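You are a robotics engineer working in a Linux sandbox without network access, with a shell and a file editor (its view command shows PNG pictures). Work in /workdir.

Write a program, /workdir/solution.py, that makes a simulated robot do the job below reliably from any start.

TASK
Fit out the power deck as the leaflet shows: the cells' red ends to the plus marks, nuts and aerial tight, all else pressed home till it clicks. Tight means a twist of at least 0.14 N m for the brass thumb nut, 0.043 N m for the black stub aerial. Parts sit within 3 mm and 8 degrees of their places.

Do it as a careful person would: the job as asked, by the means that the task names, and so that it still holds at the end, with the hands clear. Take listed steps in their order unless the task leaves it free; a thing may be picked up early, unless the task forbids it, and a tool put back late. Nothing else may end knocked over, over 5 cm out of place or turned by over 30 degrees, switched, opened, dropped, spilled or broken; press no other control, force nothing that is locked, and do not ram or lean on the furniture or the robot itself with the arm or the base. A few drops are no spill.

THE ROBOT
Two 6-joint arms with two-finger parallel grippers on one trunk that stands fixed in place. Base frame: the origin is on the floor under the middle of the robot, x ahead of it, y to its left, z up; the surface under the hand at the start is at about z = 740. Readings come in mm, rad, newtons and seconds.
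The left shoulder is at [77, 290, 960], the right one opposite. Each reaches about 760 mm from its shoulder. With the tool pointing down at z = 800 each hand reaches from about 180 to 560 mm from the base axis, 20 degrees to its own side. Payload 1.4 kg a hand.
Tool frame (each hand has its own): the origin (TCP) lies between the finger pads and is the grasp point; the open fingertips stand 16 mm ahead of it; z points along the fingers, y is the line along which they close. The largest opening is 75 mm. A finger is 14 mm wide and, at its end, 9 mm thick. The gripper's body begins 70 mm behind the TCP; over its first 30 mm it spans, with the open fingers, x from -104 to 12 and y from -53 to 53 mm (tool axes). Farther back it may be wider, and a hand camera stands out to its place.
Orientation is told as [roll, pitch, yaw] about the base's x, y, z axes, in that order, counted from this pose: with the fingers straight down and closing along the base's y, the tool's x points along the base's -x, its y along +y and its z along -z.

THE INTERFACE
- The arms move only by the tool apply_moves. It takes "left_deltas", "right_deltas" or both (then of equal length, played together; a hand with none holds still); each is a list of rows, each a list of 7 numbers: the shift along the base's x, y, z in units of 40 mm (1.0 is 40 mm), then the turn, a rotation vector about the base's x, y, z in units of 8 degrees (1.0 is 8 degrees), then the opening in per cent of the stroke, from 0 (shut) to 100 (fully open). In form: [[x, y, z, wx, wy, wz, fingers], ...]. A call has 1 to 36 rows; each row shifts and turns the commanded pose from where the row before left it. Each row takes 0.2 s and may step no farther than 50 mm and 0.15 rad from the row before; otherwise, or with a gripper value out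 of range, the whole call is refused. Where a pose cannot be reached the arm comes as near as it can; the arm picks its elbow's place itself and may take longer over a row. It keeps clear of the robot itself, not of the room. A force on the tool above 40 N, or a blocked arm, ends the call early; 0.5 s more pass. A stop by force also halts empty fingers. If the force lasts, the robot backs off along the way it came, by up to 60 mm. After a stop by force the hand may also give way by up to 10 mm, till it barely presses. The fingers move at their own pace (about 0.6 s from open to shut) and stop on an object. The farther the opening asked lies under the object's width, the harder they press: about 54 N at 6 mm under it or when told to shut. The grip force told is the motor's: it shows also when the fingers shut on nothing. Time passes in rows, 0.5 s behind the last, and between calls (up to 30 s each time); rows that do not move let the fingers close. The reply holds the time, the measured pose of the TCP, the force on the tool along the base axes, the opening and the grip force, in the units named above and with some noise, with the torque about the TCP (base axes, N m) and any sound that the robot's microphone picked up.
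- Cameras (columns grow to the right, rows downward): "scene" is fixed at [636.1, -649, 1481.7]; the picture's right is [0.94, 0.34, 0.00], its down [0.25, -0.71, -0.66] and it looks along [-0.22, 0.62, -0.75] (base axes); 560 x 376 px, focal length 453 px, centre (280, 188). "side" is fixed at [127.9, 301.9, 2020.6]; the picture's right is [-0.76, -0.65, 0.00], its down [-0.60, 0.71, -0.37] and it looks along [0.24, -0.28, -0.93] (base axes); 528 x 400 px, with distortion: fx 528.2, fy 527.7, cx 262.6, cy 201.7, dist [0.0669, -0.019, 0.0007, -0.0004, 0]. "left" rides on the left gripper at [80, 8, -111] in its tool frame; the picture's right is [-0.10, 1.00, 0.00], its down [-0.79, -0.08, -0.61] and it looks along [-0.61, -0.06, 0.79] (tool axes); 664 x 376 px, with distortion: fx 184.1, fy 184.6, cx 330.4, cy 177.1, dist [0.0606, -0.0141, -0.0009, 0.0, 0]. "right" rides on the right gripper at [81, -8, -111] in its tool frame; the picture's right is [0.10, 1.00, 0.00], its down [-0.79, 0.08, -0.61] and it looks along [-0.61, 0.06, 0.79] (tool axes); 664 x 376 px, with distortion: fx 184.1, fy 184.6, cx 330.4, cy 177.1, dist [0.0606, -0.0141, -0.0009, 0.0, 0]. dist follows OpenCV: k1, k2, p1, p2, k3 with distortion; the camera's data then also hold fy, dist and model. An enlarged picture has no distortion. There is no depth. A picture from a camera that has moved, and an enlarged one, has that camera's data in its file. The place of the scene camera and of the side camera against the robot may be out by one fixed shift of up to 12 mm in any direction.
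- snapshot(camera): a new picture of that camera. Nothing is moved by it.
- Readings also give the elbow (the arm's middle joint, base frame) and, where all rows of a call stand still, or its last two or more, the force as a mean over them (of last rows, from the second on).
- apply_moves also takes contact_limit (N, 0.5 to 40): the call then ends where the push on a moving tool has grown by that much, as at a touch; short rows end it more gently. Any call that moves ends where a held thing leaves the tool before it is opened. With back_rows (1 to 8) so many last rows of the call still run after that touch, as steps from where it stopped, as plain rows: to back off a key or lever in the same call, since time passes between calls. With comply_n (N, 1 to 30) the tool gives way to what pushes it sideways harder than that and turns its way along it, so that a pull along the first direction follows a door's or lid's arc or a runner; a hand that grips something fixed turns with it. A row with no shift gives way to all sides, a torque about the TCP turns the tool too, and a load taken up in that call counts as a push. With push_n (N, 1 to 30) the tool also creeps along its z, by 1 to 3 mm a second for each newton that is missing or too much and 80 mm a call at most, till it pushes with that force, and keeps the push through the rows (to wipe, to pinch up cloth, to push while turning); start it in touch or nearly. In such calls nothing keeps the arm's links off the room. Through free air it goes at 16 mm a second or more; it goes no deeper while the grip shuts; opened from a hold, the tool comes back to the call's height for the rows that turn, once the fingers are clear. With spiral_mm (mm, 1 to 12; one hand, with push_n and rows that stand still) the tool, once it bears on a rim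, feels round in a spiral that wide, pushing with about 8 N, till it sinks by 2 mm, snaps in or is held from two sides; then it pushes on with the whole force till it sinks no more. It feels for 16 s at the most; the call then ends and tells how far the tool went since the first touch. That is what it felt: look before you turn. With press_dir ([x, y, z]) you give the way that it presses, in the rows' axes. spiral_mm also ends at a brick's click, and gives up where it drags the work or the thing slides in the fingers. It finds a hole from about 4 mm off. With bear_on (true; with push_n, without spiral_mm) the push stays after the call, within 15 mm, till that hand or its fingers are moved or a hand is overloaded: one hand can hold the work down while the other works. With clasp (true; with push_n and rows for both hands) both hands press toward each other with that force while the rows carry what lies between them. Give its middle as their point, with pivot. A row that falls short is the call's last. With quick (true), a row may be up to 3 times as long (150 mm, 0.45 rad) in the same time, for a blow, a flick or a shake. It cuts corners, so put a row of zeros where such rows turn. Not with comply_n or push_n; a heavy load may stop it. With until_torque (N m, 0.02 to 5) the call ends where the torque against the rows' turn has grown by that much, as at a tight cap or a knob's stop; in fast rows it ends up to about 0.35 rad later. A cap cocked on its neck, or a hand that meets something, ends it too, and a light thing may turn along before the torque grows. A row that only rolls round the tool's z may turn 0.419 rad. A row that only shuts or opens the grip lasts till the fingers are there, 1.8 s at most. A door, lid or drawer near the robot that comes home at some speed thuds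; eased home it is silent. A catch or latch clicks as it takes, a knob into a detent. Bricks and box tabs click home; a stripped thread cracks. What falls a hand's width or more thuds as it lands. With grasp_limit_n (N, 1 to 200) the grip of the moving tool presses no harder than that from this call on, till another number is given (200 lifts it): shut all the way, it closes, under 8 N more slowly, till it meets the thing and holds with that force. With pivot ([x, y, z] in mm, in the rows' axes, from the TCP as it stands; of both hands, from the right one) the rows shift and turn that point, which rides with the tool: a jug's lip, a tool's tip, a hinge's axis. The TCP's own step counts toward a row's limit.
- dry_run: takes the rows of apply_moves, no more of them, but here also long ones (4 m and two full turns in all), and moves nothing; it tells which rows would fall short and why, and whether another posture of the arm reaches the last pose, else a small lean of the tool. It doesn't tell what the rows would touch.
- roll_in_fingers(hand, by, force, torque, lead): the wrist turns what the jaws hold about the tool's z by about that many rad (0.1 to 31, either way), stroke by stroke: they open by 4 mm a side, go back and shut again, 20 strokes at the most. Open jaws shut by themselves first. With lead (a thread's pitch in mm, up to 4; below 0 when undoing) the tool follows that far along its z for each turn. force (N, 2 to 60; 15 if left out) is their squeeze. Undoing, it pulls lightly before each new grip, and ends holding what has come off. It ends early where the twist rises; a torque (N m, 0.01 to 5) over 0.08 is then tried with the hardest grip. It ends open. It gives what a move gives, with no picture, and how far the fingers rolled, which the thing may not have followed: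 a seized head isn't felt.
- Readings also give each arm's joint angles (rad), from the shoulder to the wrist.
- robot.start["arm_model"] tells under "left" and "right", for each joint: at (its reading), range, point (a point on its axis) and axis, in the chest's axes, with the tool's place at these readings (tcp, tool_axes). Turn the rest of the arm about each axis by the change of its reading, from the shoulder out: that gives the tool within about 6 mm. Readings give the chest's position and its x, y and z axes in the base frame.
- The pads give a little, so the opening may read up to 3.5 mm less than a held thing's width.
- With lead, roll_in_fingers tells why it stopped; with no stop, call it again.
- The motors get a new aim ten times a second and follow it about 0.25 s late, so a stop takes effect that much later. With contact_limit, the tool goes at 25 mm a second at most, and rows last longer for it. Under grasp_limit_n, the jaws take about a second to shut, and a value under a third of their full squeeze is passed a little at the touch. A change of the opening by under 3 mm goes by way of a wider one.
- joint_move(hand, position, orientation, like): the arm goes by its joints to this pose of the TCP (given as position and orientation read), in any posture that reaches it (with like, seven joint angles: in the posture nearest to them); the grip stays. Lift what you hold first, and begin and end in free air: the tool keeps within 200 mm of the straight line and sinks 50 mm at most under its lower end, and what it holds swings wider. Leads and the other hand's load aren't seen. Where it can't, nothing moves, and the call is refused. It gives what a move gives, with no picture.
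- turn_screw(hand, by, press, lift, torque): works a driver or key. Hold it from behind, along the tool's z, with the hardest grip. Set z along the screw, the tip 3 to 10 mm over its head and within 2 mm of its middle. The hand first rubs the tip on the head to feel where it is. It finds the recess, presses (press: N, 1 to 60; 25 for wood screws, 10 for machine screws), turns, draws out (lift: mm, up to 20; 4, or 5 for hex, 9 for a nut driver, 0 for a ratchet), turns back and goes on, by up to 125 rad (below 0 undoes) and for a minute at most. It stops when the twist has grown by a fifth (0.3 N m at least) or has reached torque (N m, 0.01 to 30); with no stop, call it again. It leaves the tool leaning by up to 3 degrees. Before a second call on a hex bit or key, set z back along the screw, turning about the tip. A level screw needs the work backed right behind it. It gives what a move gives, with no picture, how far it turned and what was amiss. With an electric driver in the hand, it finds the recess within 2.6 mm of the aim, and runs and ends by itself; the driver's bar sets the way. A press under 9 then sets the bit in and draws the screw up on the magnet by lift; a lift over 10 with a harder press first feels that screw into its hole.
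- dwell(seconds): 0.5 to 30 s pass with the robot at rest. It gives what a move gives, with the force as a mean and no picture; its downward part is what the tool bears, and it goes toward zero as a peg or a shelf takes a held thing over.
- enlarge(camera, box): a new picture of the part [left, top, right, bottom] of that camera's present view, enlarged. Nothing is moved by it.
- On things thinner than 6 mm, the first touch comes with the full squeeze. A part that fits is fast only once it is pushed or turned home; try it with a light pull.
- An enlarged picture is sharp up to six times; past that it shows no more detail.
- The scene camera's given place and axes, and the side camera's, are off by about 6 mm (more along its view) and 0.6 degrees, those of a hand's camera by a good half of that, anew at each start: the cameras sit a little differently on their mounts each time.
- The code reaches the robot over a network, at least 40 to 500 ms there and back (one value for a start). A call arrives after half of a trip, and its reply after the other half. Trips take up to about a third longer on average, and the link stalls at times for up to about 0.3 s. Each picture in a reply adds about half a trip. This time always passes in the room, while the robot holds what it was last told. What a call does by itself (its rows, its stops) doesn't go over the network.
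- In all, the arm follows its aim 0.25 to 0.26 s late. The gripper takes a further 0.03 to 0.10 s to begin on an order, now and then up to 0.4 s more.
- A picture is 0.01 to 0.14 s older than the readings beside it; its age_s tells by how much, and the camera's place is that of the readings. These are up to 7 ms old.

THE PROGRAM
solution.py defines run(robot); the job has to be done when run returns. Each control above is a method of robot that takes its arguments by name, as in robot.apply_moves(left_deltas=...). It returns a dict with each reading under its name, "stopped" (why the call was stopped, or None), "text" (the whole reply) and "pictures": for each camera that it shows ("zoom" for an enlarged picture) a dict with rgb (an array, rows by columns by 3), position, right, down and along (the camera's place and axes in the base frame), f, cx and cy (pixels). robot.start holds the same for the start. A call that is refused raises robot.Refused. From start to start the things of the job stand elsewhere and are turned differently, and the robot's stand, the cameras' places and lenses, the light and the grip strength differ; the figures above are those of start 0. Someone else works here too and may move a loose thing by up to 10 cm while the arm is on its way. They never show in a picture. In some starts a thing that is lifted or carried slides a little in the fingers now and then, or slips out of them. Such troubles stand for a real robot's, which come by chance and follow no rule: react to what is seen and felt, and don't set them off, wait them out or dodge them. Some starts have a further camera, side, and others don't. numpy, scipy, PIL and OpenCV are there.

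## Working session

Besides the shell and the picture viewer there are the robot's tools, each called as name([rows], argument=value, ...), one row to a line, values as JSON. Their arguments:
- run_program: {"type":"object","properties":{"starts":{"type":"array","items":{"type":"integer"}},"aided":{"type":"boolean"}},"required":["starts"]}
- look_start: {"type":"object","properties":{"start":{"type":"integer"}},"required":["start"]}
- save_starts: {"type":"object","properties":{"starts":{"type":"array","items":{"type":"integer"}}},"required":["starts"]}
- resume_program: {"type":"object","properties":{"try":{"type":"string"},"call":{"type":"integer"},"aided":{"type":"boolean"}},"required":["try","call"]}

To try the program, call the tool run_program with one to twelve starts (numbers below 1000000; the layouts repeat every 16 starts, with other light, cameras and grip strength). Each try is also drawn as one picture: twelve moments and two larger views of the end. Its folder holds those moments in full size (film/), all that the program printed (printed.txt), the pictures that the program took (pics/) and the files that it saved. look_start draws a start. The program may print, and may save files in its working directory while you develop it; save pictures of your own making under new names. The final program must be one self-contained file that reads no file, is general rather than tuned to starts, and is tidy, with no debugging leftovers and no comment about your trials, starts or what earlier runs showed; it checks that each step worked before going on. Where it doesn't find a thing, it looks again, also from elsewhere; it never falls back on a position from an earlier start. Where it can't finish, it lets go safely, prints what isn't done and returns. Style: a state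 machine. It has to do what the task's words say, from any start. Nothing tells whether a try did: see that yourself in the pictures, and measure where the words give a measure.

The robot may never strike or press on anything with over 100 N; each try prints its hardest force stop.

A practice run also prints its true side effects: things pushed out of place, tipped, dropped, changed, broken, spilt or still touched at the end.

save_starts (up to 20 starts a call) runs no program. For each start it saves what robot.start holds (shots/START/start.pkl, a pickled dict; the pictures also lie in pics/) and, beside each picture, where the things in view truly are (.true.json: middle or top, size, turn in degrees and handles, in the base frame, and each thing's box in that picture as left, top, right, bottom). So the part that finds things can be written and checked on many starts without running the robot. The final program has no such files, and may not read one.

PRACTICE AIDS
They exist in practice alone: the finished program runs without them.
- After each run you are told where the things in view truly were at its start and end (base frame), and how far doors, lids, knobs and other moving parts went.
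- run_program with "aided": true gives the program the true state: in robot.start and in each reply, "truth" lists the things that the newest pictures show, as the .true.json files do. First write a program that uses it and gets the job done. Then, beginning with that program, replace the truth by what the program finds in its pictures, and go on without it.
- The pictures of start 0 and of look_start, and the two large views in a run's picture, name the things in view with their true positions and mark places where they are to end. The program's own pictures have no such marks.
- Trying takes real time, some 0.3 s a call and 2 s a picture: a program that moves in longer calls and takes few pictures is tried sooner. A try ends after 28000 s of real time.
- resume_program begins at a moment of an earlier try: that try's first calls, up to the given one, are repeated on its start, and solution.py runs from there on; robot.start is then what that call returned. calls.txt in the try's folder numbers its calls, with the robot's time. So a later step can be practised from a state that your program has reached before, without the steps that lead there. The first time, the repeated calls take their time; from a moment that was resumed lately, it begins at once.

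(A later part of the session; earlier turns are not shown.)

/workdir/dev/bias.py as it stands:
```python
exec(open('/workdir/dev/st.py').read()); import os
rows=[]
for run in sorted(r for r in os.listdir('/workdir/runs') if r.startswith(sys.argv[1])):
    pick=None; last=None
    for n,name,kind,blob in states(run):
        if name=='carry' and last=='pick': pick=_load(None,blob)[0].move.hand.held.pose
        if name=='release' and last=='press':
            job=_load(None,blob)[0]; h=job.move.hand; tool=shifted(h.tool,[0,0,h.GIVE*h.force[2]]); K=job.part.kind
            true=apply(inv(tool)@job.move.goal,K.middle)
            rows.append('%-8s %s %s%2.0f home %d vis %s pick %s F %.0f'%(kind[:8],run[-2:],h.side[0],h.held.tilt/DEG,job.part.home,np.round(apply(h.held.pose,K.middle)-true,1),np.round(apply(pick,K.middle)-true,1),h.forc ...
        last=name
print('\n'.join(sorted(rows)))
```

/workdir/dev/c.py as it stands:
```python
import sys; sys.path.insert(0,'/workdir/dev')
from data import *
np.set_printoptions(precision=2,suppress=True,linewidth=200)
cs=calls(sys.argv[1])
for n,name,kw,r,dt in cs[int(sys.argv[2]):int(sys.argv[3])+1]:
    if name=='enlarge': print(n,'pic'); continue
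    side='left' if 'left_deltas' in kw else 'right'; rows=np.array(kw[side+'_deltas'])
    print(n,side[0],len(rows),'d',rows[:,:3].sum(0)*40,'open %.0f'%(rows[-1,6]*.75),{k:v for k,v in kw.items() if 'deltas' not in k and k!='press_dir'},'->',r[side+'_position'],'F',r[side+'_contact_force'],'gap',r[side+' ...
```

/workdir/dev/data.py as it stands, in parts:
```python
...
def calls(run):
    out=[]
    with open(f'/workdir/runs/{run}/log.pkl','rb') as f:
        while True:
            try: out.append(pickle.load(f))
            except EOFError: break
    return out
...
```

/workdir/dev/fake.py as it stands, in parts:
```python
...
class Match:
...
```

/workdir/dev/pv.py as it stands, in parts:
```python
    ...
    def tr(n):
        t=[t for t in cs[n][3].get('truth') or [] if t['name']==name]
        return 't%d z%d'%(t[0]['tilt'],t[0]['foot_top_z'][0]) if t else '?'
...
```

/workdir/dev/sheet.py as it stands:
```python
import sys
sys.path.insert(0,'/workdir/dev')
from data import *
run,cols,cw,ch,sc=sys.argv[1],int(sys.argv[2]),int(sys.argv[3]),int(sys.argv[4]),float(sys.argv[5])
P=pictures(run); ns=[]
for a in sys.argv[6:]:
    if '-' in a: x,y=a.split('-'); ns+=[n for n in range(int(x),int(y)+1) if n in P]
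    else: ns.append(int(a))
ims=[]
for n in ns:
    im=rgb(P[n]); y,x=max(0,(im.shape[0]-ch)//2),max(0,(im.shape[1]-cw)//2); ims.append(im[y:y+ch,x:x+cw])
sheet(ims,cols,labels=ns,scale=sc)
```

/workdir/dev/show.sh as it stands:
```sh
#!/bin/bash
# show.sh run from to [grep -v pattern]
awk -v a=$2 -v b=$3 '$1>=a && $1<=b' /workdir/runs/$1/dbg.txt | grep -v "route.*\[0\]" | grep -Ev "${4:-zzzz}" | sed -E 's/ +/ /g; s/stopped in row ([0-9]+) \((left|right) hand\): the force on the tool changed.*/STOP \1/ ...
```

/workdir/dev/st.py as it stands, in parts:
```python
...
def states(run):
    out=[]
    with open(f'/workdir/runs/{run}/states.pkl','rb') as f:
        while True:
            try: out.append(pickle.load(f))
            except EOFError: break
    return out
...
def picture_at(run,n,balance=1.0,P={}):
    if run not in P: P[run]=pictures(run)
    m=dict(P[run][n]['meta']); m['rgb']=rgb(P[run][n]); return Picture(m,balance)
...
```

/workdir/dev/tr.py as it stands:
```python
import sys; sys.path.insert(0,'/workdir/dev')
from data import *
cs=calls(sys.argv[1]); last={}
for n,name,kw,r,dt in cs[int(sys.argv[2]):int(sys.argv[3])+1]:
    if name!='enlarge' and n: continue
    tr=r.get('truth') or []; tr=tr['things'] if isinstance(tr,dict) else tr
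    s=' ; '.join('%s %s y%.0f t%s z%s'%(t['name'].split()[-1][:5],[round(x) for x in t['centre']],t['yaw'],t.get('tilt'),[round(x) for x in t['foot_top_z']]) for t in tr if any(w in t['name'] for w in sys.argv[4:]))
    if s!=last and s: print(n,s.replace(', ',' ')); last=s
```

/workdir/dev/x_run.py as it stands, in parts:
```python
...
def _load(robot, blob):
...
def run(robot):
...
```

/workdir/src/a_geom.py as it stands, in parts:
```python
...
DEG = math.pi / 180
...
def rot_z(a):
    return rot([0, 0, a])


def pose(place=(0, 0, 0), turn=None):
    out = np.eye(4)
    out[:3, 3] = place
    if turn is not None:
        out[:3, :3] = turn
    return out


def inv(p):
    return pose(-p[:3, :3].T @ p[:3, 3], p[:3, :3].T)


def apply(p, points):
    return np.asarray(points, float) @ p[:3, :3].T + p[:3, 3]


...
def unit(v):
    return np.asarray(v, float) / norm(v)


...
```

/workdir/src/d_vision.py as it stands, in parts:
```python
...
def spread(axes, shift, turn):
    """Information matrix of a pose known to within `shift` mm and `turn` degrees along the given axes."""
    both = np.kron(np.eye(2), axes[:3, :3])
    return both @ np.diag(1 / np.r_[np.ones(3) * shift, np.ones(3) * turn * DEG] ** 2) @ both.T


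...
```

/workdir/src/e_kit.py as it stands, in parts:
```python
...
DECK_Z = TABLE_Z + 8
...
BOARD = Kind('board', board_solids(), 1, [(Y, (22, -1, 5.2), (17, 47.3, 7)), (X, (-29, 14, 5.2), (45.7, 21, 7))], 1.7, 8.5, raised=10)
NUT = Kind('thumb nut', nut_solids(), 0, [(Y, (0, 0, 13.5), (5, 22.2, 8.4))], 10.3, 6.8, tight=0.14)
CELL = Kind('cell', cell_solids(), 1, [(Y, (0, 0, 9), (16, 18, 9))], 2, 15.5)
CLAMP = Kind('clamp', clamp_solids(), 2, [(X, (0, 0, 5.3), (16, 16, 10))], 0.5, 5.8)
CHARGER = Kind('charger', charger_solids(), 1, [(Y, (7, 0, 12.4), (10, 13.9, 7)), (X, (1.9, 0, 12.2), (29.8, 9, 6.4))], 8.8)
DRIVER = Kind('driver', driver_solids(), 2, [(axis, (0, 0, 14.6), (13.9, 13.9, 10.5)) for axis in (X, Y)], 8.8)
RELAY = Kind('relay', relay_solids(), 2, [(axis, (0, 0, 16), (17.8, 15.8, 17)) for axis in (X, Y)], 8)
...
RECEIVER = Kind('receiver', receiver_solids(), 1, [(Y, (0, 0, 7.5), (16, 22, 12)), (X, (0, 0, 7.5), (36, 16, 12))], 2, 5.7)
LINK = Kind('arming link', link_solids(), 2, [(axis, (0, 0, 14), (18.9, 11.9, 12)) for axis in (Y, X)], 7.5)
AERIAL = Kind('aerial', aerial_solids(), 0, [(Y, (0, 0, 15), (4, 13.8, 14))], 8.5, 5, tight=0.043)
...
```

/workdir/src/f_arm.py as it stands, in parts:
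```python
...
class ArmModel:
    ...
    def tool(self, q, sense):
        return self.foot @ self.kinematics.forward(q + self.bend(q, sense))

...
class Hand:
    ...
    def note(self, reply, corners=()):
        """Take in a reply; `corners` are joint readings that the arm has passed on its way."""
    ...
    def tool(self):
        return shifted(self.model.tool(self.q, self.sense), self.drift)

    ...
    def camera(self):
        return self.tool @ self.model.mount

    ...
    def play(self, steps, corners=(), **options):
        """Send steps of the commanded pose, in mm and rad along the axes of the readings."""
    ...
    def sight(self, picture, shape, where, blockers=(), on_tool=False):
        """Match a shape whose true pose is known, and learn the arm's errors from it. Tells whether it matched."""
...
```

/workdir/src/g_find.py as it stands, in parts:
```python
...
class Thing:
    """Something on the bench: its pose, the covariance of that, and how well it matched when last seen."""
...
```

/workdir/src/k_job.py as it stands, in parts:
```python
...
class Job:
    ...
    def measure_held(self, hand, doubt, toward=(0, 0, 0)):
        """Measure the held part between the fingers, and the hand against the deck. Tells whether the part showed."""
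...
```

```bash
cd /workdir && W=120 dev/show.sh 018_start76 446 470 'route|sight'; python3 dev/c.py 018_start76 453 466 | cut -c1-120; python3 dev/tr.py 018_start76 446 605 aerial receiver | cut -c1-150;  W=120 dev/show.sh 018_start70 514 535 'route|sight'; python3 dev/c.py 018_start70 526 533| cut -c1-120; python3 dev/tr.py 018_start70 506 535 aerial receiver | cut -c1-150; python3 dev/sheet.py 018_start70 3 440 376 1 520 527 534
```

```text
447 pick miss [-0.96 -0.45 0.56] touch False False gap 12.0 [-0.12 0.13 -0.16]
450 held 0.77 0.84 [ 2.02 -0. 0.96 0.05 1.28 -0.06] 12.0
450 align [ 2.03 0.02 -8.72 -0.26 -1.38 0.14]
454 held 0.77 0.84 [-0.13 0.16 0.08 -0.21 -0.25 0.01] 12.0
454 align [ 0.14 0.61 1.2 -0.1 0.21 0.28]
457 said pop
460 held 0.73 0.81 [-0.29 0.01 0.52 -0.03 -0.68 0.04] 12.0
460 at [0.07 0.28 4.89] [ 0.53 -0.51 -0.34] F [ 0.6 -0.6 14.8] lag [ 0.97 -0.18 -3.58]
461 span 30 15
464 first [ 1.35 2.26 -0.08] [ 2. 0.8 -0.6] [-0.01 0. 0.06]
468 result aerial 0.8 [-0.24 -0.1 2.06] [ 1.91 -2.07 0.18] False
453 l 1 d [0.28 0.59 0.62] open 0 {} -> [351.5, 207.0, 800.0] F [0.2, 1.2, -1.1] gap 12.0 54.9  
454 pic
455 l 1 d [ 0.17  0.32 -2.5 ] open 0 {} -> [352.2, 207.8, 798.9] F [-0.3, -1.0, 1.5] gap 12.0 55.3  
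456 l 1 d [-0.12 -0.01 -2.5 ] open 0 {} -> [351.8, 207.7, 795.9] F [0.7, 0.4, 1.2] gap 12.0 55.3  
457 l 1 d [-0.01 -0.12 -2.49] open 0 {} -> [351.3, 207.7, 794.3] F [1.3, -1.0, 4.9] gap 12.0 55.3  pop
458 l 1 d [ 0.17 -0.19 -2.48] open 0 {} -> [350.9, 207.1, 793.9] F [1.9, 0.7, 9.9] gap 12.0 54.9  
459 l 1 d [ 0.29 -0.2  -2.46] open 0 {} -> [350.8, 207.8, 793.1] F [0.6, -0.6, 14.8] gap 12.0 55.2  
460 pic
461 l 1 d [-0.55  0.15  0.05] open 0 {} -> [350.6, 207.9, 793.1] F [2.4, -0.8, 14.1] gap 12.0 54.6  
462 l 1 d [0. 0. 0.] open 0 {'grasp_limit_n': 12} -> [350.8, 208.1, 792.9] F [0.1, -0.3, 13.1] gap 12.6 14.1  
463 l 36 d [-2.53 -0.91  1.77] open 0 {} -> [348.5, 207.6, 790.5] F [1.4, -1.6, 3.2] gap 13.0 10.1  
464 l 9 d [-1.75  1.14  0.7 ] open 0 {} -> [347.9, 208.6, 791.2] F [2.0, 0.8, -0.6] gap 13.0 9.5  
465 l 1 d [ 1.09  0.63 -0.83] open 0 {} -> [348.0, 208.9, 790.9] F [0.2, -1.5, 2.0] gap 13.0 10.2  
466 l 1 d [0. 0. 0.] open 21 {'grasp_limit_n': 200} -> [348.1, 208.9, 790.7] F [-0.4, 0.1, -0.1] gap 21.0 0.1  
450 recei [345 217 760] y-45 t0 z[749 770] ; aeria [349 211 813] y-64 t0 z[782 844]
454 recei [345 217 760] y-45 t0 z[749 770] ; aeria [350 210 803] y-64 t1 z[772 835]
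460 recei [344 217 759] y-45 t0 z[749 770] ; aeria [350 211 798] y-64 t0 z[767 829]
468 recei [344 218 759] y-47 t0 z[749 770] ; aeria [350 211 797] y71 t0 z[766 828]
576 recei [344 217 759] y-44 t0 z[749 770] ; aeria [351 211 795] y-41 t0 z[764 826]
515 pick miss [-0.01 0.07 -0.24] touch False False gap 12.8 [-0.92 0.02 0.12]
518 held 0.68 0.77 [-0.45 0.18 -2.19 0.16 2.1 -0.03] 12.8
518 align [ -1.4 0.07 -11.08 0.95 -1.7 0.12]
520 held 0.73 0.81 [ 0.06 0.05 -0.02 -0.07 0.05 -0.02] 12.8
520 align [-0.34 0.17 0.74 0.14 -0.15 0.3 ]
526 held 0.71 0.8 [-0.17 -0.03 0.24 0.04 -0.35 0.03] 12.8
526 at [0.17 0.34 4.04] [ 0.05 -0.1 -0.3 ] F [ 1.3 1.8 14.6] lag [-0.67 0.96 -3.44]
527 span 30 14
530 first [-0.84 5.17 2.86] [1.2 1. 8.6] [-0.1 0. 0.01]
534 result aerial 0.19 [-1.05 -3.4 -9.31] [-2.85 -2.01 -0.06] False
526 pic
527 r 1 d [ 0.57 -0.53  0.05] open 0 {} -> [290.6, -142.2, 790.5] F [0.5, -0.4, 14.3] gap 12.8 60.2  
528 r 1 d [0. 0. 0.] open 0 {'grasp_limit_n': 12} -> [290.5, -142.6, 790.4] F [0.9, 0.4, 15.2] gap 13.5 15.6  
529 r 36 d [1.39 0.19 2.9 ] open 0 {} -> [289.2, -142.8, 791.6] F [0.8, -0.3, 7.0] gap 13.5 15.8  
530 r 10 d [ 3.35 -0.04  2.46] open 0 {} -> [294.8, -137.5, 794.0] F [1.2, 1.0, 8.6] gap 13.5 16.0  
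531 r 1 d [-0.8   4.14  1.72] open 0 {} -> [295.1, -136.9, 794.4] F [-2.4, -0.8, 4.3] gap 13.5 15.8  
532 r 1 d [0. 0. 0.] open 21 {'grasp_limit_n': 200} -> [295.2, -137.2, 793.3] F [-0.8, -0.7, -0.1] gap 20.2 0.1  
533 r 10 d [ 0.17 -0.42 62.37] open 21 {} -> [296.1, -138.2, 854.8] F [-1.2, -0.4, -0.2] gap 20.2 0.0  
506 recei [297 -140 760] y-89 t0 z[749 770] ; aeria [505 -324 771] y143 t0 z[740 802]
518 recei [297 -140 760] y-89 t0 z[749 770] ; aeria [297 -150 820] y-174 t0 z[789 851]
520 recei [297 -140 760] y-89 t0 z[749 770] ; aeria [295 -151 808] y-174 t2 z[777 839]
526 recei [297 -140 760] y-89 t0 z[749 770] ; aeria [294 -151 801] y-174 t2 z[769 832]
534 recei [297 -140 760] y-89 t0 z[749 770] ; aeria [289 -99 762] y-39 t111 z[742 782]Traceback (most recent call last):
  File "/workdir/dev/sheet.py", line 11, in <module>
    im=rgb(P[n]); y,x=max(0,(im.shape[0]-ch)//2),max(0,(im.shape[1]-cw)//2); ims.append(im[y:y+ch,x:x+cw])
           ~^^^
KeyError: 527
```

```bash
cd /workdir
sed -n 1,215p src/d_vision.py
```

```text
# ---------------------------------------------------------------------------
# Vision: fitting shapes to the edges in a picture
# ---------------------------------------------------------------------------

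class Picture:
    """An undistorted picture and its pinhole camera."""

    def __init__(self, data, balance=1.0):
        self.rgb = np.ascontiguousarray(data['rgb'] * balance, np.float32)
        self.f, self.centre = float(data['f']), np.array([data['cx'], data['cy']], float) - 0.5
        axes = Rotation.from_matrix(np.array([data['right'], data['down'], data['along']]).T).as_matrix()
        self.told = pose(data['position'], axes)
        self.size = np.array(self.rgb.shape[1::-1])
        self.soft = cv2.GaussianBlur(self.rgb, (0, 0), 0.7)

    def pixels(self, points):
        """Where points given in the camera's frame show."""
        return points[..., :2] / np.maximum(points[..., 2:], 1.0) * self.f + self.centre

    def rays(self, pixels):
        pixels = np.asarray(pixels, float)
        return np.concatenate([(pixels - self.centre) / self.f, np.ones(pixels.shape[:-1] + (1,))], -1)

    def contains(self, pixels, border=0):
        return ((pixels >= border) & (pixels <= self.size - 1 - border)).all(-1)

    def covered(self, things):
        """A mask of the pixels that these (shape, pose, margin) cover."""
        mask = np.zeros(self.size[::-1], np.uint8)
        for shape, where, margin in things:
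            for solid in shape.solids:
                seen = apply(where, solid.rings.reshape(-1, 3))
                if seen[:, 2].max() > 20:
                    hull = cv2.convexHull(np.clip(np.round(self.pixels(seen)), -2e4, 2e4).astype(np.int32))
                    cv2.fillConvexPoly(mask, hull, 1)
                    cv2.polylines(mask, [hull], True, 1, max(1, round(2 * (margin + solid.rounding) * self.f / seen[:, 2].max())))
        return mask > 0

    def sample(self, pixels):
        grid = np.ascontiguousarray(pixels, np.float32)
        return cv2.remap(self.soft, grid, None, cv2.INTER_LINEAR, borderMode=cv2.BORDER_REPLICATE)


class Outline:
    """The edge points of a shape that show in a picture; `blockers` are (shape, pose, margin) in the camera's frame."""

    def __init__(self, picture, shape, where, blockers=(), most=900, border=3):
        eye = inv(where)[:3, 3]
        points, outward, weight, is_outline = shape.edges_from(eye)
        seen = apply(where, points)
        end_on = np.abs((shape.tangents * (points - eye)).sum(1)) > 0.97 * np.linalg.norm(points - eye, axis=1)
        index = np.flatnonzero((weight > 0) & ~end_on & (seen[:, 2] > 20) & picture.contains(picture.pixels(seen), border))
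        if len(index) > 2 * most:
            index = index[np.linspace(0, len(index) - 1, 2 * most).astype(int)]
        index = index[~shape.hides(points[index], eye)]
        for other, place, margin in blockers:
            into = inv(place)
            index = index[~other.hides(apply(into, seen[index]), into[:3, 3], margin)]
        self.picture, self.index = picture, index
        self.points, self.outward, self.tangents = points[index], outward[index], shape.tangents[index]
        self.weight, self.is_outline = weight[index], is_outline[index]

    def __len__(self):
        return len(self.index)

    def project(self, where):
        """The points in the camera's frame, their pixels and the edges' outward normals in the picture."""
        seen = apply(where, self.points)
        pixels = self.picture.pixels(seen)
        along = self.picture.pixels(seen + 0.1 * self.tangents @ where[:3, :3].T) - pixels
        normals = np.c_[along[:, 1], -along[:, 0]] / np.linalg.norm(along, axis=1, keepdims=True)
        across = self.picture.pixels(seen + 0.1 * self.outward @ where[:3, :3].T) - pixels
        return seen, pixels, normals * np.where((normals * across).sum(1) < 0, -1, 1)[:, None]


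def edge_candidates(picture, pixels, normals, reach, keep=3):
    """The strongest colour steps across each edge point: their offsets in pixels and their strengths."""
    steps = np.arange(-reach - 2, reach + 3)
    line = pixels[:, None] + steps[:, None] * normals[:, None]
    along = np.c_[-normals[:, 1], normals[:, 0]][:, None]
    profile = sum(picture.sample(line + k * along) for k in (-2, 0, 2)) / 3
    slope = np.linalg.norm(profile[:, 2:] - profile[:, :-2], axis=2) / 2
    before, here, after = slope[:, :-2], slope[:, 1:-1], slope[:, 2:]
    peaks = np.where((here >= before) & (here > after), here, 0)
    best = np.argsort(-peaks, axis=1)[:, :keep]
    before, here, after, strength = (np.take_along_axis(a, best, 1) for a in (before, here, after, peaks))
    return best - reach + np.clip((after - before) / np.maximum(2 * (2 * here - before - after), 1e-6), -0.5, 0.5), strength


def edge_jacobian(picture, seen, normals, pivot):
    """How the edge points move along their normals as the shape shifts and turns about `pivot`."""
    depth = seen[:, 2:]
    shift = picture.f / depth * np.c_[normals, -(normals * seen[:, :2]).sum(1, keepdims=True) / depth]
    return np.c_[shift, np.cross(seen - pivot, shift)]


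def spread(axes, shift, turn):
    """Information matrix of a pose known to within `shift` mm and `turn` degrees along the given axes."""
    both = np.kron(np.eye(2), axes[:3, :3])
    return both @ np.diag(1 / np.r_[np.ones(3) * shift, np.ones(3) * turn * DEG] ** 2) @ both.T


class Fit:
    """A shape's pose in the camera's frame, drawn from `guess` to the picture's edges and held by a prior."""

    def __init__(self, picture, shape, guess, prior, information, blockers=(), reaches=(8, 4, 3), most=900):
        self.pose, self.score, self.count, self.evidence = guess, 0.0, 0, np.zeros((6, 6))
        for reach in reaches:
            self.outline = outline = Outline(picture, shape, self.pose, blockers, most)
            if len(outline) < 12:
                return
            _, pixels, normals = outline.project(self.pose)
            offsets, strength = edge_candidates(picture, pixels, normals, reach)
            targets = (pixels * normals).sum(1, keepdims=True) + offsets
            sure = strength ** 2 / (strength ** 2 + 5.0 ** 2)
            sure *= np.sqrt(strength / np.maximum(strength.max(1, keepdims=True), 1e-6))
            for width in np.geomspace(reach * 0.6, max(0.9, reach * 0.2), 5):
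                seen = apply(self.pose, outline.points)
                errors = targets - (picture.pixels(seen) * normals).sum(1, keepdims=True)
                belief = sure / (1 + (errors / width) ** 2) ** 2
                pick = belief.argmax(1)[:, None]
                error, belief = np.take_along_axis(errors, pick, 1)[:, 0], np.take_along_axis(belief, pick, 1)[:, 0]
                jacobian = edge_jacobian(picture, seen, normals, self.pose[:3, 3])
                noise = 0.6 ** 2 + (0.22 * picture.f / seen[:, 2]) ** 2
                weights = belief * outline.weight / noise
                # Glare and blur make a whole outline swell or shrink, which must not be taken for nearness.
                swell = weights * outline.is_outline
                weighted = jacobian.T * weights - np.outer(swell @ jacobian, swell) / (swell.sum() + 5 / noise.mean())
                self.evidence = weighted @ jacobian
                pull = weighted @ error + information @ difference(self.pose, prior)
                self.pose = moved(self.pose, np.linalg.solve(self.evidence + information, pull))
        self.error, self.belief, self.count = error, belief, len(outline)
        matched = (np.abs(errors) < 1.5) & (strength > 3.0)
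        self.score = float(np.average(matched.any(1), weights=outline.weight))

    def doubt(self, shift, turn):
        """The covariance of what the picture alone says, with so much added for errors common to all its edges."""
        lever = motion_at(-self.pose[:3, :3] @ self.outline.points.mean(0))
        common = lever @ np.linalg.inv(spread(np.eye(4), shift, turn)) @ lever.T
        return np.linalg.inv(self.evidence + spread(np.eye(4), 100, 60)) + common


def colour_bins(rgb):
    return np.clip(rgb, 0, 255).astype(int) // 8 @ [1024, 32, 1]


def colour_density(rgb, blur):
    counts = np.bincount(colour_bins(rgb).ravel(), minlength=32 ** 3).reshape(32, 32, 32)
    return ndimage.gaussian_filter(counts / counts.sum(), blur).ravel().astype(np.float32)


def appearances(colour, metal):
    """How likely a surface is to show in each colour, given shade, glare and the camera's cast."""
    chance, n = np.random.default_rng(0), 40000
    shade = np.exp(chance.normal(-0.2, 0.65, (n, 1)) if metal else chance.normal(0, 0.42, (n, 1)))
    sheen = chance.exponential(np.where(chance.random((n, 1)) < (0.5 if metal else 0.2), 50, 4))
    return colour_density((np.array(colour) * shade + sheen) * chance.normal(1, 0.07, (n, 3)), 0.8)


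APPEARANCES = np.array([appearances(colour, k in (BRASS, STEEL)) for k, colour in enumerate(PALETTE)])


class Cues:
    """Maps of a shrunken picture: where it shows an edge of each direction, and each colour of the kit."""

    DIRECTIONS = 12

    def __init__(self, picture, shrink, reach, blockers=()):
        self.picture, self.shrink, self.reach = picture, shrink, reach
        small = cv2.resize(picture.rgb, None, fx=1 / shrink, fy=1 / shrink, interpolation=cv2.INTER_AREA)
        free = cv2.resize(picture.covered(blockers).astype(np.uint8), small.shape[1::-1]) == 0
        self.common = colour_density(small[free], 1.0) * 0.5 + 1e-5
        colours = self.likeness(np.arange(len(PALETTE))[:, None, None], small)
        small = cv2.GaussianBlur(small, (0, 0), 0.7)
        gx, gy = (cv2.Sobel(small, cv2.CV_32F, *order, scale=1 / 8) for order in ((1, 0), (0, 1)))
        xx, xy, yy = (gx * gx).sum(2), (gx * gy).sum(2), (gy * gy).sum(2)
        edges = []
        for angle in np.arange(self.DIRECTIONS) * math.pi / self.DIRECTIONS:
            c, s = math.cos(angle), math.sin(angle)
            across = np.maximum(c * c * xx + 2 * c * s * xy + s * s * yy, 0)
            edges.append((across / (xx + yy + 1e-3)) ** 4 * np.sqrt(across / (across + 12.0 ** 2)))
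        maps = np.where(free, np.concatenate([edges, colours]), np.float32(0.12))
        maps = np.pad(maps, [(0, 0), *[(2 * reach + 1,) * 2] * 2], constant_values=0.12)
        self.windows = np.lib.stride_tricks.sliding_window_view(maps, (2 * reach + 1,) * 2, axis=(1, 2))

    def likeness(self, colours, rgb):
        """How much more these pixels look like the given colours of the kit than like the picture at large."""
        likely = APPEARANCES[colours, colour_bins(rgb)]
        return likely / (likely + self.common[colour_bins(rgb)])

    def gather(self, pixels, channels):
        spots = np.round((pixels + 0.5) / self.shrink - 0.5).astype(int) + self.reach + 1
        spots = np.clip(spots, 0, np.array(self.windows.shape[2:0:-1]) - 1)
        return self.windows[channels, spots[..., 1], spots[..., 0]]

    def edge_match(self, pixels, normals):
        """For each shift within reach, the mean response at these edge points."""
        ways = np.round(np.arctan2(normals[..., 1], normals[..., 0]) / math.pi * self.DIRECTIONS).astype(int)
        return self.gather(pixels, ways % self.DIRECTIONS).mean(-3)

    def colour_match(self, pixels, colours):
        return self.gather(pixels, self.DIRECTIONS + colours).mean(-3)


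def by_weight(weights, count):
    """Indices spread evenly over the weights."""
    return np.searchsorted(np.cumsum(weights), (np.arange(count) + 0.5) / count * weights.sum())


def swung(picture, where, shift):
    """The pose turned about the camera so that the picture's middle shifts by so many pixels."""
    a, b = unit(picture.rays(picture.size / 2)), unit(picture.rays(picture.size / 2 + shift))
    return pose(turn=rot(np.cross(a, b))) @ where
```

```bash
cd /workdir && cat dev/data.py | head -40 && cat > dev/held.py <<'E'
# dataset of pictures with a held part near its seat, with the truth
exec(open('/workdir/dev/st.py').read()); import os
VERBOSE=False
NAMES={'green main board':BOARD,'brass thumb nut':NUT,'teal round cell':CELL,'orange cell clamp':CLAMP,'finned motor driver':DRIVER,'green charger module':CHARGER,'red fuse':RED_FUSE,'blue fuse':BLUE_FUSE,'black relay':RELAY,'grey radio receiver':RECEIVER,'black stub aerial':AERIAL,'yellow arming link':LINK}
DK={n:(380,40,-90) for n in range(16)}; DK.update({0:(380,-60,-90),6:(330,-110,-90),9:(380,-110,-90),12:(346,262,-45),**{k:(330,-10,-90) for k in (3,4,10,11,15)}})
def samples(prefix,kinds=None):
    for run in sorted(r for r in os.listdir('/workdir/runs') if r.startswith(prefix)):
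        S=states(run); cs=calls(run); x,y,a=DK[int(run.split('start')[1])%16]; deck=pose([x,y,749],rot_z(a*DEG))
        for (n,name,kind,blob),nxt in zip(S,S[1:]):
            if name!='align' or kinds and kind not in kinds or (run[-2:],n>140) in (('69',True),) or (run[-2:]=='66' and n>376): continue
            job=_load(None,blob)[0]; h=job.move.hand
            for k in range(n+1,nxt[0]+1):
                if cs[k][1]!='enlarge': h.note(cs[k][3]); continue
                tr=[t for t in cs[k][3]['truth'] if NAMES.get(t['name']) is job.part.kind]
                if not tr: continue
                t=max(tr,key=lambda t:t['centre'][2]); h.look=lambda *a,k=k:picture_at(run,k,h.balance)
                yield run,k,job,h,apply(inv(deck),t['centre']),t
def error(job,h,where,true):
    e=apply(inv(job.bench.deck)@where,job.part.kind.middle)-true; ray=unit(true-apply(inv(job.bench.deck),h.camera[:3,3]))
    side=unit(np.cross(ray,[0,0,1])); return np.array([e@ray,e@np.cross(side,ray),e@side])
if __name__=='__main__':
    R={}
    for run,k,job,h,true,t in samples(sys.argv[1]):
        K=job.part.kind; job.measure_held(h,1.5); e=error(job,h,h.tool@h.held.pose,true)
        view,_=job.bench.view(h,None,0,deck_hides=False)
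        ray=unit(apply(h.tool,h.held.middle)-h.camera[:3,3]); cov=np.linalg.inv(spread(np.eye(4),0.7,2)); cov[:3,:3]+=np.outer(ray,ray)*100
        m=Match(view,Thing(K,h.tool@h.held.pose,cov)); f=error(job,h,m.thing.pose,true)
        R.setdefault(K.name,[]).append(np.r_[e,f[0],math.sqrt(ray@m.thing.covariance[:3,:3]@ray)])
    for k,v in R.items():
        v=np.array(v); print('%-10s n %2d mean'%(k,len(v)),v.mean(0),'sd',v.std(0)[:4],'max',np.abs(v).max(0)[:4])
E
time python3 dev/held.py 018
```

```text
import pickle,glob,re,json,cv2,numpy as np
def calls(run):
    out=[]
    with open(f'/workdir/runs/{run}/log.pkl','rb') as f:
        while True:
            try: out.append(pickle.load(f))
            except EOFError: break
    return out
def pictures(run):
    """dict call number -> dict(file, cam, meta, state(latest readings), truth)"""
    cs=calls(run); files=sorted((f for f in glob.glob(f'/workdir/runs/{run}/pics/*.png')),key=lambda f:(int(re.search(r'/(\d+)_[a-z]+.png',f).group(1)),f))
    start=[f for f in files if '/000_' in f]; files=[f for f in files if '/000_' not in f]
    n=sum(1 for c in cs[1:] if c[3]['pictures']); files=files[len(files)-n:] if len(files)>n else files
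    out={}; state={}; i=0
    for n,name,kw,r,dt in cs:
        if 'left_position' in r: state=r
        if n>0 and r['pictures'] and i<len(files):
            (c,m),=r['pictures'].items()
            out[n]=dict(file=files[i],cam=kw.get('camera'),meta=m,state=state,truth=r.get('truth'),n=n,run=run); i+=1
    return out
def rgb(p): return cv2.imread(p['file'])[:,:,::-1].copy()
def sheet(ims,cols,out='/workdir/pics/m.png',labels=None,scale=1):
    if scale!=1: ims=[cv2.resize(i,None,fx=scale,fy=scale,interpolation=cv2.INTER_AREA if scale<1 else cv2.INTER_CUBIC) for i in ims]
    h=max(i.shape[0] for i in ims); w=max(i.shape[1] for i in ims)
    W=np.zeros((h*((len(ims)+cols-1)//cols),w*cols,3),np.uint8)
    for k,i in enumerate(ims):
        y,x=(k//cols)*h,(k%cols)*w; W[y:y+i.shape[0],x:x+i.shape[1]]=i
        if labels: cv2.putText(W,str(labels[k]),(x+2,y+12),0,0.42,(255,255,0),1,cv2.LINE_AA)
    cv2.imwrite(out,W[:,:,::-1])
def kept(run,tag=None):
    out=[]
    with open(f'/workdir/runs/{run}/keep.pkl','rb') as f:
        while True:
            try: out.append(pickle.load(f))
            except EOFError: break
    return [(n,d) for n,t,d in out if tag in (None,t)]
Still running in the background as job /tmp/bash_jobs.1000/9358773438d2 (pid 6024).
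```

```bash
cd /workdir; cat /tmp/bash_jobs.1000/9358773438d2/stdout | tail -40; cat /tmp/bash_jobs.1000/9358773438d2/rc; ps aux | grep python | head; wc -l src/*.py; ls dev; ls
```

```text
import pickle,glob,re,json,cv2,numpy as np
def calls(run):
    out=[]
    with open(f'/workdir/runs/{run}/log.pkl','rb') as f:
        while True:
            try: out.append(pickle.load(f))
            except EOFError: break
    return out
def pictures(run):
    """dict call number -> dict(file, cam, meta, state(latest readings), truth)"""
    cs=calls(run); files=sorted((f for f in glob.glob(f'/workdir/runs/{run}/pics/*.png')),key=lambda f:(int(re.search(r'/(\d+)_[a-z]+.png',f).group(1)),f))
    start=[f for f in files if '/000_' in f]; files=[f for f in files if '/000_' not in f]
    n=sum(1 for c in cs[1:] if c[3]['pictures']); files=files[len(files)-n:] if len(files)>n else files
    out={}; state={}; i=0
    for n,name,kw,r,dt in cs:
        if 'left_position' in r: state=r
        if n>0 and r['pictures'] and i<len(files):
            (c,m),=r['pictures'].items()
            out[n]=dict(file=files[i],cam=kw.get('camera'),meta=m,state=state,truth=r.get('truth'),n=n,run=run); i+=1
    return out
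def rgb(p): return cv2.imread(p['file'])[:,:,::-1].copy()
def sheet(ims,cols,out='/workdir/pics/m.png',labels=None,scale=1):
    if scale!=1: ims=[cv2.resize(i,None,fx=scale,fy=scale,interpolation=cv2.INTER_AREA if scale<1 else cv2.INTER_CUBIC) for i in ims]
    h=max(i.shape[0] for i in ims); w=max(i.shape[1] for i in ims)
    W=np.zeros((h*((len(ims)+cols-1)//cols),w*cols,3),np.uint8)
    for k,i in enumerate(ims):
        y,x=(k//cols)*h,(k%cols)*w; W[y:y+i.shape[0],x:x+i.shape[1]]=i
        if labels: cv2.putText(W,str(labels[k]),(x+2,y+12),0,0.42,(255,255,0),1,cv2.LINE_AA)
    cv2.imwrite(out,W[:,:,::-1])
def kept(run,tag=None):
    out=[]
    with open(f'/workdir/runs/{run}/keep.pkl','rb') as f:
        while True:
            try: out.append(pickle.load(f))
            except EOFError: break
    return [(n,d) for n,t,d in out if tag in (None,t)]
agent     6054  0.0  0.0   4320  2664 ?        S    12:56   0:00 grep python
   123 src/a_geom.py
    74 src/b_kin.py
   148 src/c_shapes.py
   320 src/d_vision.py
   218 src/e_kit.py
   305 src/f_arm.py
   155 src/g_find.py
   107 src/h_bench.py
    82 src/i_move.py
   262 src/j_plan.py
   545 src/k_job.py
  2339 total
ba.py
base.py
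bias.py
c.py
cal.py
data.py
det.py
e1.py
e2.py
e3.py
e4.py
e5.py
e6.py
e7.py
e8.py
ed.py
fake.py
fit_fingers.py
fit_parts.py
fit_tips.py
held.py
kin_data.pkl
kin_err.py
kin_fit.py
kin_test.py
lag.py
lag2.py
lag3.py
lay.py
layouts.json
log.py
m_deck.py
m_parts.py
mk.sh
mos.py
par_aerial.json
par_board.json
par_cell.json
par_charger.json
par_clamp.json
par_deck.json
par_driver.json
par_finger.json
par_fuse.json
par_link.json
par_nut.json
par_receiver.json
par_relay.json
plan.py
plot.py
pv.py
sheet.py
show.sh
st.py
stiff.py
sum.py
t.py
t1.py
t2.py
t3.py
tr.py
v.py
views_aerial.pkl
views_board.pkl
views_cell.pkl
views_charger.pkl
views_clamp.pkl
views_deck.pkl
views_deck2.pkl
views_driver.pkl
views_fuse.pkl
views_link.pkl
views_nut.pkl
views_receiver.pkl
views_relay.pkl
wrap.py
x_run.py
__pycache__
dev
mont.py
pics
runs
shots
solution.py
src
start0
t1.pycat: /tmp/bash_jobs.1000/9358773438d2/rc: No such file or directory
```

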